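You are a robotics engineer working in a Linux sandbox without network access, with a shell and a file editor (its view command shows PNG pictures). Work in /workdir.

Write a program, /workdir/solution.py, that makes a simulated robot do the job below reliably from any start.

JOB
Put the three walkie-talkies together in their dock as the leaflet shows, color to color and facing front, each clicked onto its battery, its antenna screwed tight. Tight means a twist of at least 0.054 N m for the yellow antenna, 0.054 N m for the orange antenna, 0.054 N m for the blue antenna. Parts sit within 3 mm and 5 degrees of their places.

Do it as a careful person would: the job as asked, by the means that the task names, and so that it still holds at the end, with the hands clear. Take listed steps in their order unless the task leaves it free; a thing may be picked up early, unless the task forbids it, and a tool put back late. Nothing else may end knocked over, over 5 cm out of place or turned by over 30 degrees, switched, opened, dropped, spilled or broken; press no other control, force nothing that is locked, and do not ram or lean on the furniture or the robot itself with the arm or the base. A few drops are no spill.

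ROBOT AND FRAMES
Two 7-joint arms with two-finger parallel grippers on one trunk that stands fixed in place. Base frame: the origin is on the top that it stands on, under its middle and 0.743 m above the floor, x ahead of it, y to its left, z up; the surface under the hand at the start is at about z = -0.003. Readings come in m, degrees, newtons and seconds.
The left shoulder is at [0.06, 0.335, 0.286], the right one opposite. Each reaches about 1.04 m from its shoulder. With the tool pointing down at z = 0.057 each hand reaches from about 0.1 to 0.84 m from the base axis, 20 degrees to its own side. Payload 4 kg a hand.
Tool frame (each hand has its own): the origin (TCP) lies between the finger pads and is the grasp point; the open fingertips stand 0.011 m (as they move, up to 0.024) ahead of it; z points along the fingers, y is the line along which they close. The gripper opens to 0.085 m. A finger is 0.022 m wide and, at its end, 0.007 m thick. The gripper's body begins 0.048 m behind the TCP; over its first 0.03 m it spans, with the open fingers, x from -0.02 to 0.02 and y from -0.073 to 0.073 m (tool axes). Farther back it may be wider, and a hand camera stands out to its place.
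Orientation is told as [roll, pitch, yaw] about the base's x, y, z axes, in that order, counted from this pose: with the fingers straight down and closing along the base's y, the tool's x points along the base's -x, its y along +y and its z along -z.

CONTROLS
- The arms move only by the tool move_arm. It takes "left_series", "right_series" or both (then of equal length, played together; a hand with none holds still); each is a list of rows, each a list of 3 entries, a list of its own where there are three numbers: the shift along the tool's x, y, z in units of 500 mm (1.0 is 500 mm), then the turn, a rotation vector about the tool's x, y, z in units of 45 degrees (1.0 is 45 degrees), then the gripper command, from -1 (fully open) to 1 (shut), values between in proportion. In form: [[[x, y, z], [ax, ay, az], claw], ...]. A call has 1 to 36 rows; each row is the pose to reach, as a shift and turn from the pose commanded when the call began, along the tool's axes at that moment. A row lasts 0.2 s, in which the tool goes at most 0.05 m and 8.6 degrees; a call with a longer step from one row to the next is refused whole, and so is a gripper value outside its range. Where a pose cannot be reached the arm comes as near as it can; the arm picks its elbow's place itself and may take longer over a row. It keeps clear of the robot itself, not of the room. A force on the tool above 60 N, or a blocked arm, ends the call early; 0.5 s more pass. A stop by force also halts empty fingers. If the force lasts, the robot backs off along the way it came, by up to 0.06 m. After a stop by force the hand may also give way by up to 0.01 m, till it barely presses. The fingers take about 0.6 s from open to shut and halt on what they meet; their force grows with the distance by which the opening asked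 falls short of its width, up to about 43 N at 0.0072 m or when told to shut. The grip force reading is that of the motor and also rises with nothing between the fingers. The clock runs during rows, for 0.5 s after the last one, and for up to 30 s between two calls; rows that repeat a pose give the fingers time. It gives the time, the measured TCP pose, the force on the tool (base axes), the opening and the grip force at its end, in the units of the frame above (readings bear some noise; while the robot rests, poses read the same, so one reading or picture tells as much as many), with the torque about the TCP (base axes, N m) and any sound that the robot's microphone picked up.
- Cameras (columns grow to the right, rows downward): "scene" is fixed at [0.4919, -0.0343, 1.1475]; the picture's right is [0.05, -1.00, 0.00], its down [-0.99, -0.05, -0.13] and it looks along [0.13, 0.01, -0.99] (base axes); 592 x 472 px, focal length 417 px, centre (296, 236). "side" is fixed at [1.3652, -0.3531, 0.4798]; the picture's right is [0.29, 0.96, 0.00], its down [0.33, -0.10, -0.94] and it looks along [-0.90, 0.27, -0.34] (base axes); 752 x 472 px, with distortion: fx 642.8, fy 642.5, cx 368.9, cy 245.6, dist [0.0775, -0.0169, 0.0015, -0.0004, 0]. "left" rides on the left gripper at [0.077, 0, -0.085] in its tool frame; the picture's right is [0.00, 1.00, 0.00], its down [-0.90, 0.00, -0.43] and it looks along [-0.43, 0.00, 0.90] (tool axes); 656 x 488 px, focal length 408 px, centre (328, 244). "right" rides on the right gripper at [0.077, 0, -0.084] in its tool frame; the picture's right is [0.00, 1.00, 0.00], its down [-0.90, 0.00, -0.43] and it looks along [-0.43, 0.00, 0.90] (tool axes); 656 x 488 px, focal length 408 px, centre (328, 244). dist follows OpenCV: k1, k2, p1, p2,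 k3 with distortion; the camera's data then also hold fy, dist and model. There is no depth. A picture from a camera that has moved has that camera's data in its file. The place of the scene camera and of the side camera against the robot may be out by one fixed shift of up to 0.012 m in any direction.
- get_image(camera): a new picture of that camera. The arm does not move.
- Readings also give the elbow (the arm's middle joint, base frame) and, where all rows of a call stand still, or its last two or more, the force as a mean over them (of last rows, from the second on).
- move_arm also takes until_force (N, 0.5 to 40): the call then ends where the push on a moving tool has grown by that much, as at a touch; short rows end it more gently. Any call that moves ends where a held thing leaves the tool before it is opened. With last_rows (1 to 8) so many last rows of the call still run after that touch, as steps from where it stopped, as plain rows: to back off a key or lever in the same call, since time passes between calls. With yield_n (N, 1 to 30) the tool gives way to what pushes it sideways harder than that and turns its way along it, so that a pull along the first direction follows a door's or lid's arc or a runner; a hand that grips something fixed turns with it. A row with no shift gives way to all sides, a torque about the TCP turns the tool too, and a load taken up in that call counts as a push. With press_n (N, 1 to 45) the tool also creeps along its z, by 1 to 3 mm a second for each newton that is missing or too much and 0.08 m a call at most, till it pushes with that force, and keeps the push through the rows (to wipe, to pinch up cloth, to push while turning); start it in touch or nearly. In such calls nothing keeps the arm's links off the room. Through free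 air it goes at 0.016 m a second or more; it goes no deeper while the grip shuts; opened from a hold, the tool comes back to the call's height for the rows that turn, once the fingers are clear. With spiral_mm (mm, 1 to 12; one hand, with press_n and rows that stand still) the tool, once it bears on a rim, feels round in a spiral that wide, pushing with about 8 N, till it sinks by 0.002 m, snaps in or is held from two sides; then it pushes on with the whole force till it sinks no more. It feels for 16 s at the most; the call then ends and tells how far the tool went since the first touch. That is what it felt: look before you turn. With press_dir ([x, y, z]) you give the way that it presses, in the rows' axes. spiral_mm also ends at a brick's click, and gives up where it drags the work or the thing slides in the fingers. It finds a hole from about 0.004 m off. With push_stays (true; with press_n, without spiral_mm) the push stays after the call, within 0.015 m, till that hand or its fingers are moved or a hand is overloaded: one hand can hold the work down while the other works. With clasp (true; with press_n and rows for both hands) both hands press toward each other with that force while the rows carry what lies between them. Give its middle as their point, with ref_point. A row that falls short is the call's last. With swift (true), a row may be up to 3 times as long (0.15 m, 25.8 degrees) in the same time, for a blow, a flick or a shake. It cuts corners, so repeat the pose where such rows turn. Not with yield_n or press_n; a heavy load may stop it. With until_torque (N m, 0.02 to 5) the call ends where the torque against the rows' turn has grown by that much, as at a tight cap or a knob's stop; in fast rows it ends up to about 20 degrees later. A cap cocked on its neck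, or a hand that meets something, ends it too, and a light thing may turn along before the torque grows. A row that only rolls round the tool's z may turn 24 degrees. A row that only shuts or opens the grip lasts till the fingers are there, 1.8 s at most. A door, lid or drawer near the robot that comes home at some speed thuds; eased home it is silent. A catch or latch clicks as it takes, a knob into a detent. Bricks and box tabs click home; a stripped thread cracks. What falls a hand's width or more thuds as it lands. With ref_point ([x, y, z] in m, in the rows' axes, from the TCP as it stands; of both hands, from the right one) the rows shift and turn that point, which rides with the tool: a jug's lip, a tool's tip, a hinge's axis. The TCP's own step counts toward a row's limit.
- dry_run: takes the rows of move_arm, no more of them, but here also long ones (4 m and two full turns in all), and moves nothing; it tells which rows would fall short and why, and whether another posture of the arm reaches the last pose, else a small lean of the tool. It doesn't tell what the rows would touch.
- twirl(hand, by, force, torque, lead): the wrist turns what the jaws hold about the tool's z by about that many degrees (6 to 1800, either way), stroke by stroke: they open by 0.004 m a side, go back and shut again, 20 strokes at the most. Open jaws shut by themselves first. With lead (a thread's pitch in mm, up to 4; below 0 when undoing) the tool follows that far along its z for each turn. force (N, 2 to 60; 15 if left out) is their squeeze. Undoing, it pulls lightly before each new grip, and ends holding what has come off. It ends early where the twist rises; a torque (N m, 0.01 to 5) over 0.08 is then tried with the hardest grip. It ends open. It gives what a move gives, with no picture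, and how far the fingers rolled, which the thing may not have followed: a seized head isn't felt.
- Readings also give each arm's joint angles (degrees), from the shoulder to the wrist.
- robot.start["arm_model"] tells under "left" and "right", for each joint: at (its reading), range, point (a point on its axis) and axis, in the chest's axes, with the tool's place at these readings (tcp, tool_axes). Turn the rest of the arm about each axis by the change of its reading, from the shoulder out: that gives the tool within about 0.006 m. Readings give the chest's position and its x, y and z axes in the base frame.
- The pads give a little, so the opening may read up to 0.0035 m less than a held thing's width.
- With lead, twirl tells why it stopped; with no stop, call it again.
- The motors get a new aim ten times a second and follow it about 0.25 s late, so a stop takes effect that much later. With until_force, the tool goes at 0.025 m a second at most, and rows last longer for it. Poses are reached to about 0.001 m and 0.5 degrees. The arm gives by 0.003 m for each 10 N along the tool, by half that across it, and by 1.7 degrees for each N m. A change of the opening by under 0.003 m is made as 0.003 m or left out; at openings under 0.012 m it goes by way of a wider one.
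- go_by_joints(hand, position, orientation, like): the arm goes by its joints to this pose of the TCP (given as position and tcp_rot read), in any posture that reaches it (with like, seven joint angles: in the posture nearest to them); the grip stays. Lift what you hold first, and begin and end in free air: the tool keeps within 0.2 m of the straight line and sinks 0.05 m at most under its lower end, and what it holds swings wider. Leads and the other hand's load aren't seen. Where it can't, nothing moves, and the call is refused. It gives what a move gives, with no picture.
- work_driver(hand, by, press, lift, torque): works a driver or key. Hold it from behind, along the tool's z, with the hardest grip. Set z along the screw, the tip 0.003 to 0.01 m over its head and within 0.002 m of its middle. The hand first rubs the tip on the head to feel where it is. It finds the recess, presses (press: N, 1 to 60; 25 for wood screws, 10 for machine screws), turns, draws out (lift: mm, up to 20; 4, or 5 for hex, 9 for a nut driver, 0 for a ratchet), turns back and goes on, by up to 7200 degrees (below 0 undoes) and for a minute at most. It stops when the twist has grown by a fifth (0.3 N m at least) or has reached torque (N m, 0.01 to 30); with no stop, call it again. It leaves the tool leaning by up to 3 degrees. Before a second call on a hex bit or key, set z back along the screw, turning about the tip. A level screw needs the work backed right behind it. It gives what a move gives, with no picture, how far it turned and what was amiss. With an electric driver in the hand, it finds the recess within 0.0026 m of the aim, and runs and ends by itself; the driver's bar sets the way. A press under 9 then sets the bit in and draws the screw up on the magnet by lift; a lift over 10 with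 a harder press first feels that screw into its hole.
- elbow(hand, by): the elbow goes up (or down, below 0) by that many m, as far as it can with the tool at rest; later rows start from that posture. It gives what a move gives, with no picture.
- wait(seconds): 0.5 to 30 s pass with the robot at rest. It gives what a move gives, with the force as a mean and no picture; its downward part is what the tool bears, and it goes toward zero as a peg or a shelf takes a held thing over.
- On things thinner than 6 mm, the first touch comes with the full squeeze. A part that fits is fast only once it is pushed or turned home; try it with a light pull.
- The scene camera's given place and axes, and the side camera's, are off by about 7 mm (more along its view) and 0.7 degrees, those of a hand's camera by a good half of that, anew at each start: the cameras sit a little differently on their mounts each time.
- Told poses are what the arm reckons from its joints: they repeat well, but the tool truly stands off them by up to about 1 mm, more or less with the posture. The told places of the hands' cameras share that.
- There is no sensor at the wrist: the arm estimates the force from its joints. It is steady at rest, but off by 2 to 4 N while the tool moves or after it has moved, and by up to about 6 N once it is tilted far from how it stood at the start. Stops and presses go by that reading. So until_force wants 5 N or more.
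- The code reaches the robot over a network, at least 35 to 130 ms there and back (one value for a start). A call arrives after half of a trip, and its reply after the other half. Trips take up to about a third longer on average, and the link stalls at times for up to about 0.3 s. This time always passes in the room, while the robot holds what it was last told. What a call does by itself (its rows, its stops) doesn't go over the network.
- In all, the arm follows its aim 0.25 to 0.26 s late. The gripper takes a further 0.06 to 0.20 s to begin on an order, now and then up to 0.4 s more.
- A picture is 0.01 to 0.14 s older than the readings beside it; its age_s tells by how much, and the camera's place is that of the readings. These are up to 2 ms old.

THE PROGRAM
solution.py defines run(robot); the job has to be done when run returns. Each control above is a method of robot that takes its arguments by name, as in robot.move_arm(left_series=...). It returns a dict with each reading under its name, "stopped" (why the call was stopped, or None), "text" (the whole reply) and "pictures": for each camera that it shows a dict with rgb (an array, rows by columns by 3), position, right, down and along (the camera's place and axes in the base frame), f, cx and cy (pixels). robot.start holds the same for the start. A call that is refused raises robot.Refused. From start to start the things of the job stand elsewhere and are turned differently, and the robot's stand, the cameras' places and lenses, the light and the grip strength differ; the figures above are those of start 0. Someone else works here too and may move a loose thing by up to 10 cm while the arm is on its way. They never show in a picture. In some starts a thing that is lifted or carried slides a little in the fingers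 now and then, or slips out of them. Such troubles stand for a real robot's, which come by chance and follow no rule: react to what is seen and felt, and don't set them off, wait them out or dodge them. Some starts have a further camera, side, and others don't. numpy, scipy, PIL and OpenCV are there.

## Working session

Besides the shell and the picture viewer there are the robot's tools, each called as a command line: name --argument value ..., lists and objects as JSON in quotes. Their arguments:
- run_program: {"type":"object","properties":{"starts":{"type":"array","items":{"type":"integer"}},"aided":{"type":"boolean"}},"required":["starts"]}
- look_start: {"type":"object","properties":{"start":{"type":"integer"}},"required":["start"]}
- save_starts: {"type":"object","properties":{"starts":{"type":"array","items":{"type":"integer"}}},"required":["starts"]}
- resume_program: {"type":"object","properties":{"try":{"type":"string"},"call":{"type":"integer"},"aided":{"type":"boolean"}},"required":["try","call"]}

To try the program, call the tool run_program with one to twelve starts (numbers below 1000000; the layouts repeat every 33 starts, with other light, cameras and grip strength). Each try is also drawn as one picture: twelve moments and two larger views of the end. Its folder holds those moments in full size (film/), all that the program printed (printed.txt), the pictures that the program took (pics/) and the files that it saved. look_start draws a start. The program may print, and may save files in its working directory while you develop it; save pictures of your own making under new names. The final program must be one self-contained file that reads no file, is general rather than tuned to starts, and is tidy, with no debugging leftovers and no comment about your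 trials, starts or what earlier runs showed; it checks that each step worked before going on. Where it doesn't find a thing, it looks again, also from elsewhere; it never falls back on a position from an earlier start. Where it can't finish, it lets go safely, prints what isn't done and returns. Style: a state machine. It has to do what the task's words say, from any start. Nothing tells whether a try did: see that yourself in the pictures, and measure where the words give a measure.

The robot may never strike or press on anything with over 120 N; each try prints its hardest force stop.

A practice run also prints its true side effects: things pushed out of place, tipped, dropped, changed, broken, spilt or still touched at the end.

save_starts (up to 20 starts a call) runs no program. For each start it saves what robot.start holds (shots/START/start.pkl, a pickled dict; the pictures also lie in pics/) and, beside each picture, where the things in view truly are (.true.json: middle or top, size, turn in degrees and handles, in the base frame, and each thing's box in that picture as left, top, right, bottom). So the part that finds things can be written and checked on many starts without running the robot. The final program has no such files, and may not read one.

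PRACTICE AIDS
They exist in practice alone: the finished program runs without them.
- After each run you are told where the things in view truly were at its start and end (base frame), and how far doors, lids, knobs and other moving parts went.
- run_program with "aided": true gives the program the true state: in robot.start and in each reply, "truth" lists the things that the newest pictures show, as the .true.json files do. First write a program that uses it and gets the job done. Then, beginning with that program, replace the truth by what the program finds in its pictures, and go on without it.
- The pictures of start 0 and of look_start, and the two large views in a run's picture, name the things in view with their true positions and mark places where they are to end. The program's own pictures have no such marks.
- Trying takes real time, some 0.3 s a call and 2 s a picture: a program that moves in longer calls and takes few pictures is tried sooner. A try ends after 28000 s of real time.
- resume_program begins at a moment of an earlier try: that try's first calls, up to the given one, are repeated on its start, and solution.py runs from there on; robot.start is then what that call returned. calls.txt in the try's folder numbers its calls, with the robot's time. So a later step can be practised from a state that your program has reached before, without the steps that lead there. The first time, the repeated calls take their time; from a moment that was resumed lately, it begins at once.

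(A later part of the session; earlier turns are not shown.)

```bash
cd /workdir && cat dev/src/30_finding.py dev/src/40_arm.py
```

```text
# ---------------------------------------------------------------- finding things

CELL = 0.005
MAP_CORNER, MAP_CELLS = np.array([-0.5, -0.9]), 360


def map_points(height):
    cells = np.moveaxis(np.indices((MAP_CELLS, MAP_CELLS)), 0, -1)
    return np.insert(MAP_CORNER + CELL * cells, 2, height, axis=-1)


def read_map(chart, places):
    return sample(chart, (places[None, :, 1::-1] - MAP_CORNER[::-1]) / CELL)[0]


def plan_view(view, image, height):
    """The image laid onto a level of the map (rows along x), and where the view shows that."""
    pixels = view.project(map_points(height))
    return sample(image, pixels), view.shows(pixels)


def spot_dock(view, seated):
    """The likeliest place of the dock, a dark top with three labels in a row, and its score."""
    rgb, shown = plan_view(view, view.rgb, DOCK_HEIGHT)
    rgb = cv2.GaussianBlur(rgb, (0, 0), 0.8) / np.percentile(view.light[::4, ::4], 85)
    (red, green, blue), light = cv2.split(rgb), rgb.max(-1)
    maps = {"yellow": ramp(green - blue - np.abs(red - green), -0.05, 0.3) ** 2,
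            "orange": ramp(red - green - np.abs(green - blue), -0.05, 0.15) ** 2,
            "blue": ramp(blue - red, -0.05, 0.25) ** 2,
            "dark": ramp(light, 0.65, 0.15), "grey": ramp(light, 0.9, 0.45)}
    maps = {name: np.pad(np.log(np.where(shown, value, 0.2) + 0.02), 30, constant_values=-4)
            for name, value in maps.items()}
    pockets = {colour: colour if ("battery", colour) in seated else "dark" for colour in COLOURS}
    probes = [probe for colour, x in POCKET_X.items() for side in (-1, 1)
              for probe in ((colour, x + side * 0.017, -0.033), (pockets[colour], x + side * 0.012, 0.0),
                            ("grey", x + side * 0.022, 0.034), ("grey", x + side * 0.039, -0.025))]
    best = -np.inf, None
    for yaw in np.arange(0, 360, 3) * DEG:
        score = 0
        for name, x, y in probes:
            row, column = 30 + np.round(turn(Z * yaw)[:2, :2] @ [x, y] / CELL).astype(int)
            score = score + maps[name][row:row + MAP_CELLS, column:column + MAP_CELLS]
        if score.max() > best[0]:
            place = MAP_CORNER + CELL * np.array(np.unravel_index(score.argmax(), score.shape))
            best = score.max(), shift([*place, DOCK_HEIGHT]) @ turn(Z * yaw)
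    return np.exp(best[0] / len(probes)), Thing("dock", pose=best[1])


def labels_match(view, dock, others):
    """Whether the dock's labels, if any are in view, bear its place out; the pockets all look alike."""
    finishes, numbers = stencil(view, dock, others)
    labels = [view.paint[colour][(finishes == colour)[numbers]] for colour in COLOURS]
    return max((label.mean() for label in labels if len(label) > 150), default=1) > 0.2


def calibrate_camera(views, dock, height_leeway):
    """Fit the dock and the mounting of the camera that took the views."""
    for count in range(1, len(views) + 1):
        refine(dock, views[:count], [], [0.01, 0.01, height_leeway, 0, 0, 0.05], (24, 8, 3),
               lens_leeway=[0.003, 0.003, 0.004, 0.006, 0.006, 0.006])
    if np.percentile([grade(view, dock, []) for view in views], 25) < GOOD_FIT:
        raise DockMoved("the views of the dock do not agree")


def balance_white(view, dock):
    """Take the white of the view's camera from the dock's grey."""
    finishes, numbers = stencil(view, dock)
    white = np.median(view.rgb[(finishes == "grey")[numbers]], axis=0) * view.arm.white * [1.03, 1, 0.97]
    view.arm.white = np.float32(white / white.mean())


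def common_points(first, second):
    """Points of texture that both views show, placed where their rays meet."""
    sift = cv2.SIFT_create()
    (spots, looks), (other_spots, other_looks) = (
        sift.detectAndCompute(view.grey, ~view.fingers) for view in (first, second))
    if not spots or not other_spots:
        return np.zeros((0, 3))
    matches = cv2.BFMatcher(crossCheck=True).match(looks, other_looks)
    rays = first.rays([spots[match.queryIdx].pt for match in matches])
    other_rays = second.rays([other_spots[match.trainIdx].pt for match in matches])
    baseline, across = second.pose[:3, 3] - first.pose[:3, 3], np.cross(rays, other_rays)
    depth = dot(np.cross(baseline, other_rays), across) / (dot(across, across) + 1e-9)
    met = (np.abs(unit(across) @ baseline) < 0.003) & (depth > 0.15)
    return first.pose[:3, 3] + rays[met] * depth[met, None]


def spot_leaflet(points, level):
    """The leaning board that the points show, and how far it may be off sideways; or None."""
    points = points[(points[:, 2] > level + 0.02) & (points[:, 2] < level + LEAFLET_HEIGHT)]
    best, random = np.zeros(len(points), bool), np.random.default_rng(0)
    for _ in range(1500 if len(points) > 20 else 0):
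        first, second, third = random.choice(points, 3, replace=False)
        normal, offsets = unit(np.cross(second - first, third - first)), points - first
        near = (np.abs(offsets @ normal) < 0.004) & (np.linalg.norm(offsets, axis=1) < 0.4)
        if 0.4 < abs(normal[2]) < 0.6 and np.sum(near & (points[:, 2] > level + 0.1)) > 6:
            best = max(best, near, key=np.sum)
    if best.sum() < 20:
        return None, np.inf
    middle = points[best].mean(0)
    normal = np.linalg.svd(points[best] - middle, full_matrices=False)[2][2]
    frame = shift([*middle[:2], level]) @ turn(Z * (bearing(normal * normal[2]) + np.pi / 2))
    left, right = np.sort((points[best] - middle) @ frame[:3, 0])[[1, -2]]
    pose = frame @ shift([(left + right) / 2, LEAFLET_RUN * (level - middle[2]), 0])
    return Thing("leaflet", pose=pose), abs(LEAFLET_HALF - 0.02 - (right - left) / 2)


# The turns that leave a part standing or tip it onto one of its sides.
FACES = (0 * X, X * np.pi / 2, -X * np.pi / 2, Y * np.pi / 2, -Y * np.pi / 2)
# Turns that leave it leaning on something.
LEANS = [turn(Z * way * DEG)[:3, 0] * lean * DEG for lean in (22, 45, 68, 110) for way in range(0, 360, 45)]
PAINT_AREA = {"battery": (5e-4, 9e-3), "radio": (5e-4, 12e-3), "antenna": (5e-5, 2e-3)}
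# Leeways for `refine`.
AT_REST = np.array([0.01, 0.01, 0.0015, 0.002, 0.002, 0.3])
ASKEW = np.array([0.01, 0.01, 0.01, 0.2, 0.2, 0.3])
GOOD_FIT, FAIR_FIT = 0.68, 0.62


def resting(part, face, yaw, place, level):
    """The part's pose when it rests on the level, tipped onto a face, its middle over the place."""
    pose = turn(Z * yaw) @ turn(face) @ shift(-part.core)
    return shift([*place[:2], level + np.abs(pose[2, :3]) @ part.body / 2]) @ pose


def largest_patch(view, colour, done):
    """The largest patch of a colour outside the mask `done`, as a mask."""
    mask = np.uint8((view.paint[colour] > 0.7) & ~done)
    mask = cv2.morphologyEx(mask, cv2.MORPH_OPEN, np.ones((3, 3), np.uint8))
    mask = cv2.morphologyEx(mask, cv2.MORPH_CLOSE, np.ones((7, 7), np.uint8))
    count, labels, stats, _ = cv2.connectedComponentsWithStats(mask)
    return labels == (1 + stats[1:, cv2.CC_STAT_AREA].argmax() if count > 1 else -1)


def ways_to_rest(part, place, level, faces):
    """The part on each of the faces at every yaw; an antenna lies, stands or is stuck in its holder."""
    yaws = np.arange(0, 360, 20) * DEG
    if part.kind != "antenna":
        return [part.at(resting(part, face, yaw, place, level)) for face in faces for yaw in yaws]
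    tipped = [face for face in faces if unit(face)[0] > 0.9]
    return ([part.at(resting(part, face, yaw, place, level)) for face in tipped for yaw in yaws]
            + [Thing(*part.key, shift([*place[:2], level]), level + sunk) for sunk in (0, HOLDER_HEIGHT)])


def likeliest(view, evidence, ways, count):
    """The ways of resting whose drawings suit the evidence best, each slid to where it does."""
    part, play = ways[0], 12
    every = int(np.ceil(view.focal / np.linalg.norm(part.middle - view.pose[:3, 3]) / 500))
    evidence = np.pad(evidence[::every, ::every], ((play, play), (play, play), (0, 0)))
    worth = {part.colour: (1, 0), "dark": (0, 0.7), "print": (-0.4, 0.4)}

    def slide(guess):
        finishes, numbers = stencil(view, guess)
        numbers = numbers[::every, ::every] % FINGERS
        left, top, width, height = cv2.boundingRect(numbers)
        if width == 0:
            return -np.inf
        pattern = np.float32([worth.get(finish, (0, 0)) for finish in finishes[:numbers.max() + 1]])
        _, score, _, spot = cv2.minMaxLoc(cv2.matchTemplate(
            evidence[top:top + height + 2 * play, left:left + width + 2 * play],
            pattern[numbers[top:top + height, left:left + width]], cv2.TM_CCORR))
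        pixel = view.project(guess.middle) + (np.array(spot) - play) * every
        guess.pose = shift(view.on_level(pixel, guess.middle[2]) - guess.middle) @ guess.pose
        return score

    return sorted(ways, key=slide)[-count:]


def fit_near(view, thing, others, leeway, offsets=((0, 0, 0),)):
    """The best of the fits begun at these offsets from the thing's place, and its grade."""
    fits = [thing.at(shift(offset) @ thing.pose) for offset in offsets]
    for fit in fits:
        refine(fit, [view], others, leeway, (24, 8, 4, 3))
    return max(((fit, grade(view, fit, others)) for fit in fits), key=lambda graded: graded[1])


def settle(view, part, others):
    """Fit a resting part to the view; one that lay level is let lean only if that is much better."""
    spinning = part.kind == "antenna" and part.pose[2, 2] > 0.9
    refine(part, [view], others, ASKEW if part.leans else AT_REST * [1, 1, 1, 1, 1, not spinning])
    mark = grade(view, part, others)
    if 0.5 < mark < 0.78:
        askew = part.at(part.pose)
        refine(askew, [view], others, ASKEW, (10, 6, 4, 3))
        if grade(view, askew, others) > mark + 0.1:
            part.pose, mark = askew.pose, grade(view, askew, others)
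    mark -= 0.05 * part.leans
    part.mark = max(part.mark, mark)
    return mark


def guesses(view, patch, evidence, colour, dock, wanted):
    """Parts that the patch of colour might be; only the wanted one is tried leaning, too."""
    centre, top = np.argwhere(patch).mean(0)[::-1], dock.pose[2, 3]
    on_dock = dock.block().distance(view.on_level(centre, top + 0.02)) < 0.021
    level = top if on_dock else top - DOCK_HEIGHT + TRAY_FLOOR
    place = view.on_level(centre, level + 0.025)
    distance = np.linalg.norm(place - view.pose[:3, 3])
    for kind, (least, most) in PAINT_AREA.items():
        if least < patch.sum() * (distance / view.focal) ** 2 < most and distance < 0.6:
            yield from likeliest(view, evidence, ways_to_rest(Thing(kind, colour), place, level, FACES), 5)
            if wanted == (kind, colour):
                part = Thing(kind, colour, sunk_to=top if on_dock else -np.inf)
                ways = ways_to_rest(part, place, level - 0.02 * on_dock, LEANS)
                yield from likeliest(view, evidence, ways, 12)


def spot_parts(view, colour, dock, known, wanted):
    """The parts of a colour that the view shows besides the known things."""
    known, done = list(known), np.zeros(view.fingers.shape, bool)
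    for _ in range(6):
        finishes, numbers = stencil(view, dock, [thing for thing in known if thing is not dock])
        done |= cv2.dilate(np.uint8(np.isin(finishes, ("hidden", colour)))[numbers], np.ones((7, 7))) > 0
        patch = largest_patch(view, colour, done)
        if patch.sum() < 50:
            return
        evidence = np.dstack([view.paint[colour], view.paint["dark"]]) * 2 - 1
        evidence = np.minimum(evidence, np.dstack([~done, numbers == 0])) * (view.fingers == 0)[..., None]
        fits = [(settle(view, guess, known), guess)
                for guess in guesses(view, patch, evidence, colour, dock, wanted)
                if agreement(view, guess, known) > 0.45]
        mark, part = max(fits, key=lambda fit: fit[0], default=(0, None))
        if mark > GOOD_FIT and share_in_view(view, part, known) > 0.75:
            known.append(part)
            yield part
        else:
            done |= patch


def fittings_seen(view, part, others):
    """The area of the part's labels, keys and knobs that is seen, less that which is missed."""
    finishes, numbers = stencil(view, part, others)
    fittings = np.uint8(np.isin(finishes, ("dark", "print")))[numbers]
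    body = np.zeros_like(numbers)
    fill(body, cv2.convexHull(np.float32(view.project(apply(part.pose, part.pieces[0].corners)))), 1)
    beside = (cv2.dilate(fittings & ~body, np.ones((15, 15), np.uint8)) > 0) & (numbers == 0)
    backdrop = np.percentile(view.light[beside], 60) if beside.any() else 1.0
    inside = cv2.erode(fittings, np.ones((4, 4), np.uint8)) > 0
    seen = np.where(body[inside], 1 - view.paint[part.colour][inside] - view.paint["glare"][inside] / 2,
                    ramp(view.light[inside] / backdrop, 0.8, 0.55))
    return np.sum(2 * seen - 1) * (np.linalg.norm(part.middle - view.pose[:3, 3]) / view.focal) ** 2


def weigh_sides(view, part, others):
    """Count the view's vote on which way round the part is, and turn it the winning way."""
    poses = [part.pose @ shift(part.core) @ turn(axis * np.pi) @ shift(-part.core)
             for axis in (0 * X, X, Y, Z)]
    votes = part.votes + [fittings_seen(view, part.at(pose), others) for pose in poses]
    part.pose, part.votes = poses[votes.argmax()], votes[np.arange(4) ^ votes.argmax()]


# ---------------------------------------------------------------- arms

WIDE_OPEN, FINGER_PLAY, STAND_OFF = 0.085, 0.009, 0.07
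# How far the middle of a way may be shifted, along it and across it.
BOWS = [(0.08, 0), (-0.08, 0), (0, 0)]
BOWS += [(0, side * aside) for aside in (0.05, 0.1, 0.17, 0.26) for side in (1, -1)]
LIMB_RADIUS, ELBOW_SAG = 0.065, 55 * DEG


def fingertip_lead(opening):
    """How far the fingertips stand ahead of the TCP; they swing on links of 57.5 mm."""
    return np.sqrt(0.0575 ** 2 - (0.037 - (WIDE_OPEN - opening) / 2) ** 2) - 0.033


def hand_balls(opening):
    """Balls that cover fingers, gripper, camera and wrist, in the tool frame."""
    tip, pad = fingertip_lead(opening), opening / 2
    finger = [(0.0075, pad + 0.004, tip - 0.0035, 0.0045), (0, pad + 0.004, tip - 0.0035, 0.0045),
              (0.007, pad + 0.005, tip - 0.012, 0.0055), (0.006, pad + 0.007, tip - 0.021, 0.007),
              (0.006, pad + 0.008, tip - 0.033, 0.008), (0.004, pad + 0.019, tip - 0.051, 0.014),
              (0.008, pad / 2 + 0.02, -0.06, 0.013), (0, pad / 3 + 0.044, -0.072, 0.018),
              (0, 0.035, -0.095, 0.03)]
    balls = {(sx * x, sy * y, z, r) for x, y, z, r in finger for sx in (-1, 1) for sy in (-1, 1)}
    balls |= {(0, 0, -0.105, 0.043), (0, 0, -0.15, 0.05), (0, 0, -0.2, 0.05), (0, 0, -0.255, 0.055),
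              (0, 0, -0.31, 0.065), (0.055, 0, -0.12, 0.025)}
    for side in (-1, 1):
        balls |= {(0.083, side * 0.01, -0.098, 0.028), (0.058, side * 0.025, -0.17, 0.035)}
    return np.array(sorted(balls))


Posture = namedtuple("Posture", "stretch heading stoop swing bend roll")


class Arm:
    """One arm: its readings, what it can reach, and its moves."""

    def __init__(self, robot, side):
        self.robot, self.side = robot, side
        model = robot.start["arm_model"][side]
        joints = np.array(model["point"] + [model["tcp"]])
        self.shoulder = joints[1] + robot.start["chest position"]
        self.upper, self.fore, self.hand = np.linalg.norm(joints[3::2] - joints[1:7:2], axis=1)
        self.heading_sign = np.sign(model["axis"][0][2])
        self.roll_sign = np.sign(np.dot(model["axis"][6], joints[7] - joints[5]))
        self.asked_opening, self.fence, self.heard = WIDE_OPEN, [], set()
        self.lens_error, self.white = np.eye(4), np.ones(3, np.float32)
        self.note(robot.start)
        self.lens = between(self.pose, camera_pose(robot.start["pictures"][side]))

    def note(self, reply):
        def reading(name):
            return np.array(reply[f"{self.side}_{name}"])

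        tilt = Rotation.from_euler("xyz", reading("tcp_rot"), degrees=True).as_rotvec()
        self.pose = shift(reading("position")) @ turn(tilt) @ TOOL_DOWN
        self.joints = reading("joint angles") * DEG
        self.force, self.moment = reading("contact_force"), reading("moment")
        self.opening = float(reading("opening"))
        self.stopped = reply["stopped"]
        self.heard |= {sound for sound in ("snap", "click", "pop") if sound in str(reply.get("heard"))}

    def forearm(self, poses):
        """For tool poses, the frame at the wrist with z along the forearm and y along the elbow's axis."""
        wrist = poses[..., :3, 3] - self.hand * poses[..., :3, 2] - self.shoulder
        stretch, outward = np.linalg.norm(wrist, axis=-1, keepdims=True), unit(wrist * [1, 1, 0])
        cosine = (stretch ** 2 + self.fore ** 2 - self.upper ** 2) / (2 * stretch * self.fore)
        slope = np.arcsin(wrist[..., 2:] / stretch) - np.arccos(np.clip(cosine, -1, 1))
        along, axis = outward * np.cos(slope) + Z * np.sin(slope), np.cross(Z, outward)
        frames = poses.copy()
        frames[..., :3, :] = np.stack([np.cross(axis, along), axis, along, wrist + self.shoulder], -1)
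        return frames

    def posture(self, poses):
        """With the elbow up: the wrist's distance and heading, the upper arm's slant, the wrist's angles."""
        _, axis, along, wrist = np.moveaxis(self.forearm(poses)[..., :3, :], -1, 0)
        tool_x, tool_z, reach = poses[..., :3, 0], poses[..., :3, 2], wrist - self.shoulder
        hinge = unit(np.cross(along, tool_z))
        return Posture(stretch=np.linalg.norm(reach, axis=-1), heading=bearing(reach),
                       stoop=angle_about(axis, Z, reach - self.fore * along),
                       swing=angle_about(along, axis, hinge), bend=angle_about(hinge, along, tool_z),
                       roll=angle_about(tool_z, np.cross(tool_z, hinge), tool_x))

    def limb_room(self, poses):
        """The room between the fence and the arm's links, with the elbow up or sagging to either side."""
        along, wrist = np.moveaxis(self.forearm(poses)[..., :3, 2:], -1, 0)
        top, line = wrist - self.fore * along, unit(wrist - self.shoulder)
        aside = np.cross(line, top - self.shoulder)
        elbows = np.array([top + np.sin(sag) * aside + (1 - np.cos(sag)) * np.cross(line, aside)
                           for sag in (-ELBOW_SAG, 0, ELBOW_SAG)])
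        points = np.array([elbows + share * (end - elbows)
                           for end, most in ((self.shoulder, 0.6), (wrist, 0.8))
                           for share in np.linspace(0, most, 5)])
        rooms = [block.distance(points).min((0, 1)) - LIMB_RADIUS for block in self.fence]
        return np.min([np.ones(wrist.shape[:-1]), *rooms], axis=0)

    def loads(self, poses):
        """How near each pose comes to each of the arm's limits: 1 at the limit, 0 or less at ease."""
        stretch, heading, _, swing, bend, roll = self.posture(poses)
        return np.stack([(stretch - self.upper - self.fore + 0.06) / 0.048, (0.31 - stretch) / 0.052,
                         (np.abs(heading) - 130 * DEG) / (40 * DEG), (np.abs(swing) - 60 * DEG) / (55 * DEG),
                         (bend - 98 * DEG) / (15 * DEG), (32 * DEG - bend) / (20 * DEG),
                         1 - self.limb_room(poses) / 0.02, (np.abs(roll) - 150 * DEG) / (22 * DEG)], -1)

    def rearing(self, poses):
        """From 0 to 1 as the upper arm comes upright, where the shoulder tends to turn back to front."""
        return ramp(self.posture(poses).stoop, 16 * DEG, 0)

    def strain(self, poses):
        """How awkward each pose is: 0 at ease, infinite out of reach."""
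        loads, roll = np.maximum(self.loads(poses), 0), np.abs(self.posture(poses).roll)
        unease = dot(loads, loads) + 0.6 * ramp(roll, np.pi / 2, np.pi) ** 2 + 0.4 * self.rearing(poses)
        return np.where(loads.max(-1) > 1, np.inf, unease)

    def allows(self, way):
        """Whether the way keeps about within the limits, the wrist's roll apart."""
        loads = self.loads(way)[:, :-1]
        return (loads < np.maximum(loads[0], 1) + 0.2).all()

    def to_polar(self, pose):
        """A pose as radius, heading and height about the shoulder, lean (two numbers) and yaw."""
        offset = pose[:3, 3] - self.shoulder
        local = turn(-Z * bearing(offset)) @ pose
        lean = unit(np.cross(-Z, local[:3, 2])) * np.arccos(np.clip(-local[2, 2], -1, 1))
        yaw = bearing((turn(-lean) @ local)[:3, 0])
        wrist = self.posture(pose).heading
        heading = wrist + wrap(bearing(offset) - wrist)
        return np.array([np.hypot(*offset[:2]), heading, offset[2], *lean[:2], yaw])

    def from_polar(self, polar):
        radius, heading, height, lean_x, lean_y, yaw = polar
        return (shift(self.shoulder) @ turn(Z * heading) @ shift([radius, 0, height])
                @ turn([lean_x, lean_y, 0]) @ turn(Z * (yaw + np.pi)) @ TOOL_DOWN)

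    def tracks(self, goal):
        """Ways round the shoulder to the goal, some bowed aside, with no regard to what is in them."""
        first, last = self.to_polar(self.pose), self.to_polar(goal)
        near, ahead = wrap(last[5] - first[5]), turn(Z * bearing(goal[:3, 3] - self.pose[:3, 3]))[:3, :2]
        leaning = np.abs([first[3:5], last[3:5]]).max() > 20 * DEG
        for spin, righting in itertools.product((near, near - np.sign(near) * 2 * np.pi), range(1 + leaning)):
            last[5] = first[5] + spin
            count = np.abs((last - first) / [0.025, 0.025 / last[0], 0.04, 0.1, 0.1, 0.13]).max()
            polar = np.linspace(first, last, int(count) + 3)
            bow = np.sin(np.linspace(0, np.pi, len(polar)))[:, None]
            polar[:, 3:5] *= 1 - righting * bow
            direct = np.array([self.from_polar(point) for point in polar])
            rolls = np.unwrap(np.r_[self.roll_sign * self.joints[6], self.posture(direct).roll])
            if abs(rolls[-1]) < 182 * DEG:
                for offset in BOWS:
                    track = direct.copy()
                    track[:, :3, 3] += bow * (ahead @ offset)
                    yield track

    def rows(self, poses, start):
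        """The poses as rows of a call; turns past a half circle are counted on, not wrapped."""
        claw = float(np.clip(1 - 2 * self.asked_opening / WIDE_OPEN, -1, 1))
        rows, spin = [], np.zeros(3)
        for pose in poses:
            offset, short_way = np.split(step_of(between(start, pose)), 2)
            spin = min(short_way, short_way - 2 * np.pi * unit(short_way),
                       key=lambda way: np.linalg.norm(way - spin))
            rows.append([(offset / 0.5).tolist(), (spin / (45 * DEG)).tolist(), claw])
        return {f"{self.side}_series": rows}

    def follow(self, corners, stride=0.045, swing=8.3 * DEG, **options):
        """Go in straight lines through the poses; False if the move was stopped."""
        poses = [self.pose]
        for corner in corners:
            start = poses[-1]
            count = max(1, int(np.ceil(np.max(np.divide(gap(start, corner), (stride, swing))))))
            step = step_of(between(start, corner))
            poses += [start @ nudge(step * (i + 1) / count) for i in range(count)]
        for i in range(1, len(poses), 36):
            self.note(self.robot.move_arm(**self.rows(poses[i:i + 36], poses[i - 1]), **options))
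            if self.stopped:
                return False
        return True

    def can_follow(self, way):
        picks = np.unique(np.linspace(0, len(way) - 1, 24).round().astype(int))
        return "short" not in self.robot.dry_run(**self.rows(way[picks], self.pose))["text"]

    def set_fingers(self, opening):
        self.asked_opening = opening
        self.follow([self.pose])

    def feel_toward(self, pose, force=8):
        """Go slowly to the pose; True if something was touched on the way."""
        return not self.follow([pose], stride=0.005, until_force=force)

    def back_off(self, distance=STAND_OFF):
        self.follow([self.pose @ shift(-Z * distance)], stride=0.015)

    def unwind(self, pose):
        """Go to the pose by the joints, into the usual posture; both ends have to be high in free air."""
        _, heading, stoop, swing, bend, roll = self.posture(pose)
        like = np.r_[self.heading_sign * heading, stoop, 0, np.pi / 2, swing, bend, self.roll_sign * roll]
        angles = Rotation.from_matrix((pose @ TOOL_DOWN)[:3, :3]).as_euler("xyz", degrees=True)
        with contextlib.suppress(self.robot.Refused):
            self.note(self.robot.go_by_joints(hand=self.side, position=pose[:3, 3].tolist(),
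                                              orientation=angles.tolist(), like=(like / DEG).tolist()))

    def raise_elbow(self):
        with contextlib.suppress(self.robot.Refused):
            self.note(self.robot.elbow(hand=self.side, by=0.25))
```

```bash
cd /workdir && cat dev/src/50_scene.py dev/src/60_plan.py
```

```text
# ---------------------------------------------------------------- what is known

PARTS = [Key(kind, colour) for kind in KINDS for colour in COLOURS]
BENEATH = dict(zip(PARTS[3:], PARTS))
SEATS = {"battery": (0, 0, 0), "radio": (0, 0, BATTERY_HEIGHT),
         "antenna": (STUD_X, 0, BATTERY_HEIGHT + RADIO_HEIGHT + 0.0005)}
# Leeways for `refine`.
SLIDING = np.array([0.0003, 0.0003, 0.006, 0.004, 0.004, 0.004])
SWINGING = np.array([0.004, 0.0003, 0.004, 0.004, 0.1, 0.004])
DOCK_DRIFT = np.array([0.004, 0.004, 0, 0, 0, 0.03])
SEAT_PLAY = np.array([0.002, 0.002, 0, 0, 0, 0.02])
CARRY_HEIGHT, OVER_PARTS, BERTH = 0.047, 0.112, 0.02
YAWS = np.arange(0, 360, 30) * DEG
SPINS = np.array([turn(Z * yaw) for yaw in YAWS])


class Scene:
    """Where things are. A part is loose, held, seated in the dock, or else not found."""

    def __init__(self, arms):
        self.dock = self.leaflet = self.held = self.in_hand = self.table_tint = None
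        self.loose, self.seated, self.lost, self.last_seen, self.holders = {}, set(), set(), {}, {}
        self.fixtures = [Block(np.eye(4), (-0.1, -0.06, 0), (0.06, 0.06, 1))]
        self.fixtures += [Block(shift(arm.shoulder), (-0.06, -0.06, -0.3), (0.06, 0.06, 0.1)) for arm in arms]
        self.arms, self.headroom = arms, LEAFLET_HEIGHT + 0.025
        self.bare, self.inland, self.bad_spots = np.zeros((MAP_CELLS, MAP_CELLS), bool), None, []

    @property
    def level(self):
        return self.dock.pose[2, 3] - DOCK_HEIGHT if self.dock else 0.0

    def beside_dock(self, x, y):
        return apply(self.dock.pose, np.array([[x, y, -0.01]]))[0]

    def in_seat(self, key):
        kind, colour = key
        pose = self.dock.pose @ shift([POCKET_X[colour], 0, -POCKET_DEPTH]) @ shift(SEATS[kind])
        return Thing(kind, colour, pose, self.dock.pose[2, 3])

    def lies_on_dock(self, key):
        return key in self.loose and self.dock.block().distance_in_plan(self.loose[key].middle) == 0

    def things(self, but=None):
        known = [self.dock, self.leaflet, self.held, *self.loose.values(), *map(self.in_seat, self.seated)]
        return [thing for thing in known if thing and thing.key != but]

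    def blocks(self, but=None):
        return [thing.block() for thing in self.things(but) if thing not in (self.leaflet, self.held)]

    def fence_leaflet(self, doubt):
        """Cover the leaflet with a stair of blocks that hands and arms keep clear of."""
        half, step = LEAFLET_HALF + doubt, LEAFLET_HEIGHT / 6
        fence = [Block(self.leaflet.pose, (-half, LEAFLET_RUN * z, 0), (half, LEAFLET_DEPTH, z + step))
                 for z in step * np.arange(6)]
        self.fixtures += fence
        for arm in self.arms:
            arm.fence = fence

    def lifted(self, track, balls):
        """The track, raised so that the balls pass over all things; its ends go straight up and down."""
        way = track.copy()
        if self.held:
            way[:, 2, 3] = track[[0, -1], 2, 3].min()
        centres, radii = apply(way, balls[:, :3]), balls[:, 3]
        from_ends = np.linalg.norm((centres - centres[[0, -1], None])[..., :2], axis=-1).min(0)
        berth = radii + np.minimum(0.6 * from_ends, BERTH)
        lowest = np.full(berth.shape, self.level + (CARRY_HEIGHT if self.held else self.headroom))
        for block in self.fixtures + self.blocks():
            over = block.distance_in_plan(centres) < berth
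            lowest[over] = np.maximum(lowest[over], block.top + BERTH)
        heights = way[:, 2, 3] + np.maximum(lowest + radii - centres[..., 2], 0).max(1)
        heights = maximum_filter1d(heights, 3)
        heights[[0, -1]] = np.maximum(heights, track[:, 2, 3])[[0, -1]]
        way[:, 2, 3] = np.minimum(np.maximum.accumulate(heights), np.maximum.accumulate(heights[::-1])[::-1])
        return np.concatenate([track[:1], way, track[-1:]])

    def cost_of(self, way):
        """Its length; with a part in the hand, weighted by how far and where that could fall."""
        places, weights = way[:, :3, 3], 1
        if self.held:
            weights = (places[1:, 2] - self.level) ** 2 * (1 + 10 * self.brink(places[1:]) ** 2)
        return np.sum(weights * np.linalg.norm(np.diff(places, axis=0), axis=1))

    def notice(self, view, wanted=None):
        """Bring all that the view shows up to date; the view is aimed at the wanted part."""
        if self.held:
            self.follow_held(view)
        dock_is_there = self.follow_dock(view)
        self.map_bare_table(view)
        self.follow_parts(view, wanted)
        # A part that has fallen onto the dock hides it until that part is known.
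        if not (dock_is_there or self.follow_dock(view)):
            raise DockMoved("the dock is not where it was")

    def follow_parts(self, view, wanted):
        """Fit the loose parts in view anew, forget those that are gone and add those that turn up."""
        confirmed = self.seated | {self.held and self.held.key}
        for key, part in list(self.loose.items()):
            if key == wanted or share_in_view(view, part, self.things(key)) > 0.75:
                if settle(view, part, self.things(key)) > FAIR_FIT:
                    confirmed.add(key)
                else:
                    del self.loose[key]
        for colour in COLOURS:
            for part in spot_parts(view, colour, self.dock, self.things(), wanted):
                if part.key not in confirmed and part.mark >= self.loose.get(part.key, part).mark:
                    confirmed.add(part.key)
                    self.loose[part.key] = part
        self.lost -= confirmed
        for key in confirmed & set(self.loose):
            part = self.loose[key]
            self.ground(view, part)
            self.last_seen[key] = part.middle
            if part.kind != "antenna":
                weigh_sides(view, part, self.things(key))
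            elif HOLDER_HEIGHT < part.sunk_to - self.level < 2 * HOLDER_HEIGHT:
                self.holders[key] = Block(part.pose, (-0.012, -0.012, 0), (0.012, 0.012, HOLDER_HEIGHT))

    def ground(self, view, part):
        """Tell by the colour round its foot whether a part rests on the table or on a tray."""
        block, ring = part.block(), map_points(self.level)
        if abs(block.bottom - self.level) > 0.008 or part.leans:
            return
        pixels = view.project(ring[np.abs(block.distance(ring) - 0.016) < 0.008])
        pixels = pixels[view.shows(pixels)].round().astype(int)
        columns, rows = pixels[draw(view, self.things())[1][pixels[:, 1], pixels[:, 0]] == 0].T
        if len(rows) > 30:
            if np.median((tint_of(view.rgb[rows, columns]) - 0.6 * self.table_tint) @ self.table_tint) > 0:
                floor, part.sunk_to = self.level, -np.inf
            else:
                floor = self.level + TRAY_FLOOR
            view.raise_along_ray(part, floor - block.bottom)
            settle(view, part, self.things(part.key))

    def follow_held(self, view):
        """Fit the held part: it may slide down in the fingers and, less readily, swing in them."""
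        part, hand, others = self.held, view.arm.pose, self.things(self.held.key)
        slid, mark = fit_near(view, part, others, SLIDING, np.outer(np.arange(6) * 0.01, -Z))
        swung = part.at(slid.pose)
        refine(swung, [view], others, SWINGING, (24, 10, 4, 3), axes=hand)
        better = grade(view, swung, others) > mark + 0.5 * gap(slid.pose, swung.pose)[1]
        part.pose = swung.pose if better else slid.pose
        self.in_hand = between(hand, part.pose)

    def follow_dock(self, view):
        """Fit the dock anew if the view is from right over it or shows most of it; False if it is gone."""
        dock, others = self.dock, self.things(self.dock.key)
        overhead = dock.block().distance_in_plan(view.arm.pose[:3, 3]) < 0.03
        if share_in_view(view, dock, others) < (0.1 if overhead else 0.7):
            return True
        offsets = np.outer((0, 0.009, -0.009, 0.02, -0.02), dock.pose[:3, 0])
        fit, mark = fit_near(view, dock, others, DOCK_DRIFT, offsets)
        if mark > GOOD_FIT and labels_match(view, fit, others):
            self.dock = fit
        return self.dock is fit or any(self.sees_seated(view, key) for key in self.seated)

    def accept_dock(self, view, dock):
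        """Take a rough sighting as the dock if it can be fitted to the view."""
        former, best = self.dock, GOOD_FIT
        if former:
            view.raise_along_ray(dock, former.middle[2] - dock.middle[2])
        found, leeway = former, [0.02, 0.02, 0 if former else 0.01, 0, 0, 0.1]
        for pose in [dock.pose @ shift(Y * aside) for aside in (0, 0.02, -0.02)] + [(former or dock).pose]:
            self.dock = fit = dock.at(pose)
            for reach in (14, 8, 8, 3):
                refine(fit, [view], self.things(fit.key), leeway, [reach])
            mark = grade(view, fit, self.things(fit.key))
            if mark > best and share_in_view(view, fit, []) > 0.7:
                found, best = fit, mark
        self.dock = found
        return found is not former

    def sees_seated(self, view, key):
        """Whether the view shows the part in its seat, None if it can't tell. The dock is centred on it."""
        part, others = self.in_seat(key), self.things(key)
        share = share_in_view(view, part, others)
        fit, mark = fit_near(view, part, others, SEAT_PLAY)
        mark *= gap(fit.pose, part.pose)[0] < 0.008
        if share > 0.2 and mark > GOOD_FIT:
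            self.dock.pose = shift(fit.middle - part.middle) @ self.dock.pose
            return True
        return False if share > 0.5 and mark < FAIR_FIT else None

    def map_bare_table(self, view):
        """Mark the cells that have the table's colour, and how far inside its outline each cell lies."""
        tint, shown = plan_view(view, tint_of(view.rgb), self.level)
        if self.table_tint is None:
            beside = np.abs(self.dock.block().distance(map_points(self.level)) - 0.04) < 0.02
            self.table_tint = np.median(tint[shown & beside], axis=0)
        tolerance = max(0.06, 0.45 * np.linalg.norm(self.table_tint))
        self.bare |= shown & (np.linalg.norm(tint - self.table_tint, axis=-1) < tolerance)
        top = cv2.morphologyEx(np.uint8(self.bare), cv2.MORPH_OPEN, np.ones((9, 9), np.uint8))
        top[self.dock.block().distance_in_plan(map_points(0)) == 0] = 1
        cv2.fillConvexPoly(top, cv2.convexHull(cv2.findNonZero(top)), 1)
        self.inland = cv2.distanceTransform(top, cv2.DIST_L2, 5) * CELL

    def brink(self, places):
        """From 0 for places well inside the table that has been seen, to 1 at its edge."""
        return ramp(read_map(self.inland, places), 0.2, 0.03)

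    def way_out(self, part):
        """A short slide that takes the part away from what stands round it, but not against a tray."""
        slides, bare = 0.05 * SPINS[:, :3, 0], cv2.blur(np.float32(self.bare), (9, 9))
        crowding = sum(np.exp(-np.min([block.distance(part.middle + slides) for block in blocks], 0) / 0.05)
                       for blocks in (self.fixtures, self.blocks(part.key)))
        on_table = np.minimum(read_map(bare, part.middle[None]), read_map(bare, part.middle + 1.5 * slides))
        return shift(slides[np.argmin(crowding - 0.5 * on_table)])

    def free_spots(self, near):
        """A few places of bare table, well apart, on the way from a point to the dock."""
        room = cv2.distanceTransform(np.uint8(self.bare), cv2.DIST_L2, 5) * CELL
        places = map_points(self.level)[room > 0.06]
        for block in self.fixtures + self.blocks() + self.bad_spots:
            places = places[block.distance(places) > 0.07]
        places = places[np.linalg.norm(places - self.dock.middle, axis=1) < 0.42]
        for _ in range(6):
            if len(places):
                detour = sum(np.linalg.norm(places - end, axis=1) ** 2 for end in (near, self.dock.middle))
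                detour += 0.06 * self.brink(places)
                yield places[detour.argmin()]
                places = places[np.linalg.norm(places - places[detour.argmin()], axis=1) > 0.1]


# ---------------------------------------------------------------- planning

# `pose` is the tool's in the part's frame.
Grasp = namedtuple("Grasp", "name pose width tilt cost")
# One pick and place. `stop` is where the part is set down, or None if it goes into its seat.
Hop = namedtuple("Hop", "cost key arm grasp stop")
DRAG_SPREAD = 0.012


def grasps_of(part):
    """Grasps across the part's width and depth, coming from over its top, its side or its foot."""
    grasps, top = [], part.body[2] - 0.026
    heights = {90: (top, part.body[2] / 2, 0.02), 105: (0.022,), 120: (0.026,)}
    for spin in range(0, 360, 30 if part.kind == "antenna" else 90):
        width = part.body[0 if spin % 180 else 1]
        for tilt in sorted(range(-120, 121, 15), key=abs):
            for height in heights.get(abs(tilt), (top,)):
                depth = np.interp(abs(tilt), (45, 90, 135), (-0.003, 0.0055, -0.003)) - fingertip_lead(width)
                pose = (shift(Z * height) @ turn(Z * spin * DEG) @ TOOL_DOWN
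                        @ turn(Y * tilt * DEG) @ shift(Z * depth))
                grasps.append(Grasp((spin, tilt, height), pose, width, abs(tilt), 10 * width))
    return grasps


def hold_costs(scene, arms, part, poses, grasps):
    """What it costs to hold the part, by arm, pose and grasp: infinite where it can't be done."""
    blocks = scene.fixtures + scene.blocks(part.key) + list(scene.holders.values())
    costs = np.full((len(arms), len(poses), len(grasps)), np.inf)
    for column, grasp in enumerate(grasps):
        tools, balls = poses @ grasp.pose, hand_balls(grasp.width + FINGER_PLAY)
        balls[balls[:, 3] > 0.02, 3] += 0.008
        lowest = (apply(tools, balls[:, :3])[..., 2] - balls[:, 3])[:, balls[:, 3] > 0.012].min(1)
        rows = np.flatnonzero((tools[:, 2, 2] < -0.45) & (np.abs(tools[:, 2, 1]) < 0.4)
                              & (lowest > scene.level + TRAY_RIM + 0.005))
        tools = tools[rows]
        stages = np.array([tools, tools @ shift(-Z * 0.02), tools @ shift(-Z * STAND_OFF),
                           shift(Z * 0.11) @ tools])
        room = clearance(stages, balls, blocks).min(0)
        common = np.where(room > 0, 2 * ramp(room, 0.006, 0) ** 2, np.inf) + 2 * (1 + tools[:, 2, 2])
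        for layer, arm in enumerate(arms):
            costs[layer, rows, column] = common + arm.strain(stages).max(0)
    return costs


def first_hop(scene, arms, part, surcharge):
    """The first hop of the cheapest way from the part's place into its seat, or None.

    `surcharge(key, arm, grasp)` adds to the cost of that first hop.
    """
    grasps, seat = grasps_of(part), scene.in_seat(part.key).pose
    seats = seat @ SPINS if part.kind == "antenna" else [seat]
    lying = [face for face in FACES[1:] if turn(face)[2, :3] @ part.pose[2, :3] > 0.7]
    stops = [resting(part, face, yaw, spot, scene.level)
             for spot in scene.free_spots(part.middle) for face in [FACES[0], *lying] for yaw in YAWS]
    poses = np.array([part.pose, *stops, *seats])
    holding = hold_costs(scene, arms, part, poses, grasps)
    taking = holding + [grasp.cost for grasp in grasps]
    holding[:, -len(seats):] += [(grasp.tilt / 20) ** 2 if grasp.tilt <= 45 else np.inf for grasp in grasps]

    stopover = (8 if part.kind == "antenna" else 2) + scene.brink(poses[:, :3, 3]) + 2 * sum(
        np.linalg.norm(poses[:, :3, 3] - end[:3, 3], axis=1) for end in (part.pose, seat))
    to_go = np.r_[np.full(1 + len(stops), np.inf), np.zeros(len(seats))]
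    for _ in range(3):
        onward = (holding + to_go[:, None]).min(1, keepdims=True)
        to_go[1:-len(seats)] = ((taking + onward).min((0, 2)) + stopover)[1:-len(seats)]
    first = np.array([[surcharge(part.key, arm, grasp) for grasp in grasps] for arm in arms])
    totals = holding + to_go[:, None] + (first if part is scene.held else first + taking[:, 0])[:, None]
    layer, row, column = np.unravel_index(totals.argmin(), totals.shape)
    if np.isinf(totals.min()):
        return None
    return Hop(totals.min(), part.key, arms[layer], grasps[column], poses[row] if row <= len(stops) else None)


def dragging_pose(scene, arms, part, slide):
    """The arm with room for the slide, or None, and its pose: fingertips behind the part, else on it."""
    way = unit(slide[:3, 3])
    length, height = np.abs([way, Z] @ part.pose[:3, :3]) @ part.body / 2
    points = part.middle - way * (length + 0.017) - Z * (height - 0.005), part.middle + Z * height
    tips = turn(Z * bearing(part.pose[:3, 2])) @ TOOL_DOWN @ shift(-Z * fingertip_lead(DRAG_SPREAD))
    tools = np.concatenate([shift(point) @ turn(axis * lean * DEG) @ SPINS @ tips
                            for point in points for axis in SPINS[:, :3, 0] for lean in (5, 20, 35)])
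    stages = np.array([tools, slide @ tools, shift(Z * STAND_OFF) @ tools])
    room = clearance(stages, hand_balls(DRAG_SPREAD), scene.fixtures + scene.blocks(part.key)).min(0)
    common = np.repeat([0, 3], len(tools) // 2) + 4 * tools[:, 2, 2] + ramp(room, 0.015, 0)
    common += np.abs(tools[:, :3, 1] @ part.pose[:3, 2])
    costs = np.where(room > 0, [common + arm.strain(stages).max(0) for arm in arms], np.inf)
    layer, row = np.unravel_index(costs.argmin(), costs.shape)
    return arms[layer] if np.isfinite(costs.min()) else None, tools[row]


def viewpoints(scene, arm, target, distance, lean):
    """Tool poses from which the arm's camera sees the target from that far, and their costs."""
    sideways = np.cross(unit((target - arm.shoulder) * [1, 1, 0]), Z)
    aim = turn(lean) @ shift(-apply(arm.lens, np.array([[0, -0.08 * distance, distance]]))[0])
    tilts, yaws = np.array(list(itertools.product((0, 15, -15, 30, 45), range(0, 360, 15)))).T * DEG
    poses = np.array([shift(target) @ turn(sideways * tilt) @ turn(Z * yaw) @ TOOL_DOWN @ aim
                      for tilt, yaw in zip(tilts, yaws)])
    room = clearance(poses, hand_balls(WIDE_OPEN), scene.fixtures + scene.blocks())
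    free = (room > 0.02) & (poses[:, 2, 3] > scene.level + scene.headroom)
    return poses, np.where(free, arm.strain(poses) + np.abs(tilts) / (15 * DEG), np.inf)


def roll_range(scene, arm, point, but=None):
    """A run of upright tool poses, 10 degrees apart, that the wrist can roll through with ease."""
    upright = shift(point) @ TOOL_DOWN
    rolls = np.arange(-140, 141, 10) * DEG
    poses = np.array([upright @ turn(Z * (roll - arm.posture(upright).roll)) for roll in rolls])
    room = clearance(poses, hand_balls(0.03), scene.fixtures + scene.blocks(but))
    free = (room > 0.002) & np.isfinite(arm.strain(shift(Z * STAND_OFF) @ poses))
    runs = [np.arange(first, last) for first in range(len(rolls))
            for last in range(first, min(first + 15, len(rolls)) + 1) if free[first:last].all()]
    return poses[max(runs, key=lambda run: (len(run), -abs(rolls[run].sum())))]
```

```bash
cd /workdir && cat dev/src/70_hands.py; cat dev/build.py; ls; ls tries 2>/dev/null | tail -5
```

```text
# ---------------------------------------------------------------- moving and looking

class Hands:
    """Moves and looks with one arm at a time; the other waits aside."""

    def __init__(self, robot):
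        self.robot = robot
        self.arms = [Arm(robot, side) for side in ("left", "right")]
        self.arm, self.grip_width = self.arms[0], 0.0
        self.scene = Scene(self.arms)

    def travel(self, arm, goal):
        """Make the arm the working one and take it to the goal; False if it does not get there."""
        if arm is not self.arm:
            self.park()
            self.arm = arm
        self.straighten()
        return self.go(goal)

    def reach(self, arm, goal, part):
        """Take the empty hand to the goal beside a part, if need be by way of its parking place."""
        if not self.travel(arm, goal):
            self.park()
            if not self.travel(arm, goal):
                raise Setback(f"the {arm.side} hand finds no way to the {part}")

    def straighten(self):
        """Bring a sagging elbow up, and turn a shoulder round that stands back to front."""
        arm = self.arm
        if abs(arm.joints[2]) > 50 * DEG:
            arm.raise_elbow()
        if abs(arm.joints[2]) > 90 * DEG:
            _, heading, *_, yaw = arm.to_polar(arm.pose)
            if any(self.go(arm.from_polar([0.38, heading + aside, 0.12, 0, 0, np.clip(yaw, -1.5, 1.5)]))
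                   for aside in (0, 0.6, -0.6)):
                arm.unwind(arm.pose)

    def go(self, goal):
        """Take the best free way to the goal; False if there is none or the arm falls short."""
        arm, held = self.arm, self.scene.held
        balls = np.vstack([hand_balls(max(arm.opening, arm.asked_opening)), hand_balls(0)])
        if held:
            points = np.array(list(itertools.product(*np.linspace(held.low, held.high, 4).T)))
            balls = np.vstack([balls, np.insert(apply(self.scene.in_hand, points), 3, 0.001, axis=1)])
        ways = [self.scene.lifted(track, balls) for track in arm.tracks(goal)]
        ways = [way for way in ways if arm.allows(way)]
        for way in sorted(ways, key=lambda way: self.scene.cost_of(way) * (1 + arm.rearing(way).mean()))[:5]:
            if arm.can_follow(way):
                corners = [pose for before, pose in zip(way, way[1:-1]) if not np.allclose(before, pose)]
                self.move([*corners, goal])
                distance, angle = gap(arm.pose, goal)
                return distance < 0.006 and angle < 3 * DEG
        return False

    def move(self, poses, **options):
        went = self.arm.follow(poses, **options)
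        self.check_hold()
        if not went:
            raise Setback(f"the {self.arm.side} arm was stopped: {self.arm.stopped}")

    def check_hold(self):
        scene, part = self.scene, self.scene.held
        if part:
            part.pose = self.arm.pose @ scene.in_hand
            scene.last_seen[part.key] = part.middle
            if self.arm.opening < self.grip_width - 0.007:
                self.put_down_here()
                raise Setback(f"the {part} slipped out of the grasp")

    def holds_squarely(self):
        return abs(self.arm.opening - self.grip_width) < 0.0025

    def park(self):
        arm = self.arm
        yaw = np.clip(arm.to_polar(arm.pose)[5], -1.5, 1.5)
        goals = [arm.from_polar([0.43, np.copysign(heading * DEG, arm.shoulder[1]), 0.1, 0, 0, yaw])
                 for heading in (60, 40, 80)]
        if any(self.travel(arm, goal) for goal in goals):
            return
        self.move([shift(Z * (goals[0][2, 3] - arm.pose[2, 3])) @ arm.pose])
        arm.unwind(goals[0])
        if gap(arm.pose, goals[0])[0] > 0.05:
            raise Setback(f"the {arm.side} arm finds no way aside")

    def park_both(self):
        for arm in self.working_arm_first():
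            self.arm = arm
            self.park()

    def working_arm_first(self):
        return sorted(self.arms, key=lambda arm: arm is not self.arm)

    def photo(self, camera=None):
        picture = self.robot.get_image(camera=camera or self.arm.side)["pictures"]
        return View(picture[camera]) if camera else View(picture[self.arm.side], self.arm)

    def look(self, target, distance, arms, lean=(0, 0, 0), dislike=None):
        """A view of the target from the handiest pose, or None. `dislike` prices tool poses."""
        options = []
        for arm in [self.arm] if self.scene.held else arms:
            poses, costs = viewpoints(self.scene, arm, target, distance, np.multiply(lean, DEG))
            costs += [0.4 * gap(arm.pose, pose)[1] + 1.5 * (arm is not self.arm) for pose in poses]
            costs += dislike(poses) if dislike else 0
            options += [(cost, arm, pose) for cost, pose in zip(costs, poses) if np.isfinite(cost)]
        for _, arm, pose in sorted(options, key=lambda option: option[0])[:24:4]:
            if not self.scene.held and arm.pose[2, 3] > self.scene.level + 0.07:
                arm.asked_opening = WIDE_OPEN
            if self.travel(arm, pose):
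                return self.photo()
        return None

    def take(self, part, grasp):
        """From the stand-off, close the fingers on the part and lift it a little."""
        arm, goal = self.arm, part.pose @ grasp.pose
        self.move([goal @ shift(-Z * (STAND_OFF - 0.005))])
        if arm.feel_toward(goal, 10) and gap(arm.pose, goal)[0] > 0.004:
            raise Setback(f"the fingers met something on their way to the {part}")
        arm.set_fingers(0)
        if abs(arm.opening - grasp.width + 0.001) > 0.004:
            raise Setback(f"the fingers did not close squarely on the {part}")
        miss = step_of(between(arm.pose, goal)) * [1, 0, 1, 0, 1, 0]
        self.scene.in_hand, self.grip_width = nudge(miss) @ np.linalg.inv(grasp.pose), arm.opening
        self.scene.held, part.sunk_to = self.scene.loose.pop(part.key), -np.inf
        self.move([shift(Z * 0.024) @ arm.pose], stride=0.008)

    def drag(self, touch, slide):
        """Come down until the fingertips touch, and make the slide with a light push."""
        arm = self.arm
        if not arm.feel_toward(shift(-Z * 0.015) @ touch, 6) or gap(arm.pose, touch)[0] > 0.025:
            raise Setback("the fingertips did not come down at the part")
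        arm.follow([slide @ arm.pose], stride=0.005, press_n=5, press_dir=(-arm.pose[2, :3]).tolist())
        self.move([shift(Z * STAND_OFF) @ arm.pose], stride=0.015)

    def hand_for(self, pose, height):
        """The tool pose that has the held part that high above the pose."""
        return shift(Z * height) @ pose @ np.linalg.inv(self.scene.in_hand)

    def carry_over(self, pose, height):
        """Bring the held part that high over the pose and look at it; False if there is no way."""
        arrived = self.travel(self.arm, self.hand_for(pose, height))
        self.scene.notice(self.photo())
        return arrived

    def lower_onto(self, pose, height):
        """Bring the held part down from that height; returns how far above the pose it rests."""
        self.move([self.hand_for(pose, height - 0.002)])
        for force in (7, 12):
            self.arm.feel_toward(self.hand_for(pose, -0.006), force)
            self.check_hold()
            proud = self.scene.held.pose[2, 3] - pose[2, 3]
            if proud < 0.005:
                break
        return proud

    def has_caught(self):
        """Pull lightly; if the part beneath comes along, go back down and return True."""
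        rest, lift = self.arm.pose, Z * 0.015
        self.move([shift(lift) @ rest], stride=0.005)
        view, part = self.photo(), self.scene.in_seat(BENEATH[self.scene.held.key])
        fit, _ = fit_near(view, part, self.scene.things(part.key), SEAT_PLAY, [0 * Z, lift])
        caught = fit.middle[2] > part.middle[2] + lift[2] / 2
        if caught:
            self.move([rest], stride=0.005)
        return caught

    def stroke(self, start, angle, opening):
        """Grip an antenna in the start pose, turn it and let go; returns the twist that it held."""
        arm = self.arm
        self.move([start], stride=0.01)
        arm.set_fingers(opening)
        if arm.opening < ANTENNA_WIDTH - 0.003:
            raise Setback("the antenna is not between the fingers")
        self.move([start @ nudge([0, 0, THREAD_PITCH * angle / (2 * np.pi), 0, 0, angle])])
        loaded = arm.moment[2]
        arm.set_fingers(ANTENNA_WIDTH + FINGER_PLAY)
        return loaded - arm.moment[2]

    def let_go(self):
        self.arm.set_fingers(min(self.arm.opening + FINGER_PLAY + 0.002, WIDE_OPEN))
        self.scene.held = None

    def put_down_here(self):
        """Lower whatever is between the fingers until it rests, and let go."""
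        arm, self.scene.held = self.arm, None
        if arm.opening > 0.005:
            arm.feel_toward(shift(Z * (self.scene.level - arm.pose[2, 3])) @ arm.pose, 6)
            self.let_go()
            arm.back_off()
# build.py [final]: concatenate dev/src (+ dev/hook.py) -> solution.py
import glob,sys
s=''.join(open(f).read() for f in sorted(glob.glob('/workdir/dev/src/*.py')))
if 'final' not in sys.argv: s+=open('/workdir/dev/hook.py').read()
compile(s,'solution.py','exec'); open('/workdir/solution.py','w').write(s); print(s.count('\n'),'lines')
dev
pics
runs
shots
solution.py
start0
```

```bash
cd /workdir && python3 dev/build.py final && cp solution.py dev/solution_final_034.py && awk 'length>110' solution.py | wc -l; grep -n -i -E "truth|pickle|open\(|dbg|debug|trial|start [0-9]|TODO" solution.py; python3 -m pyflakes solution.py 2>&1 | head
```

```text
1934 lines
0
python3.13: No module named pyflakes
```

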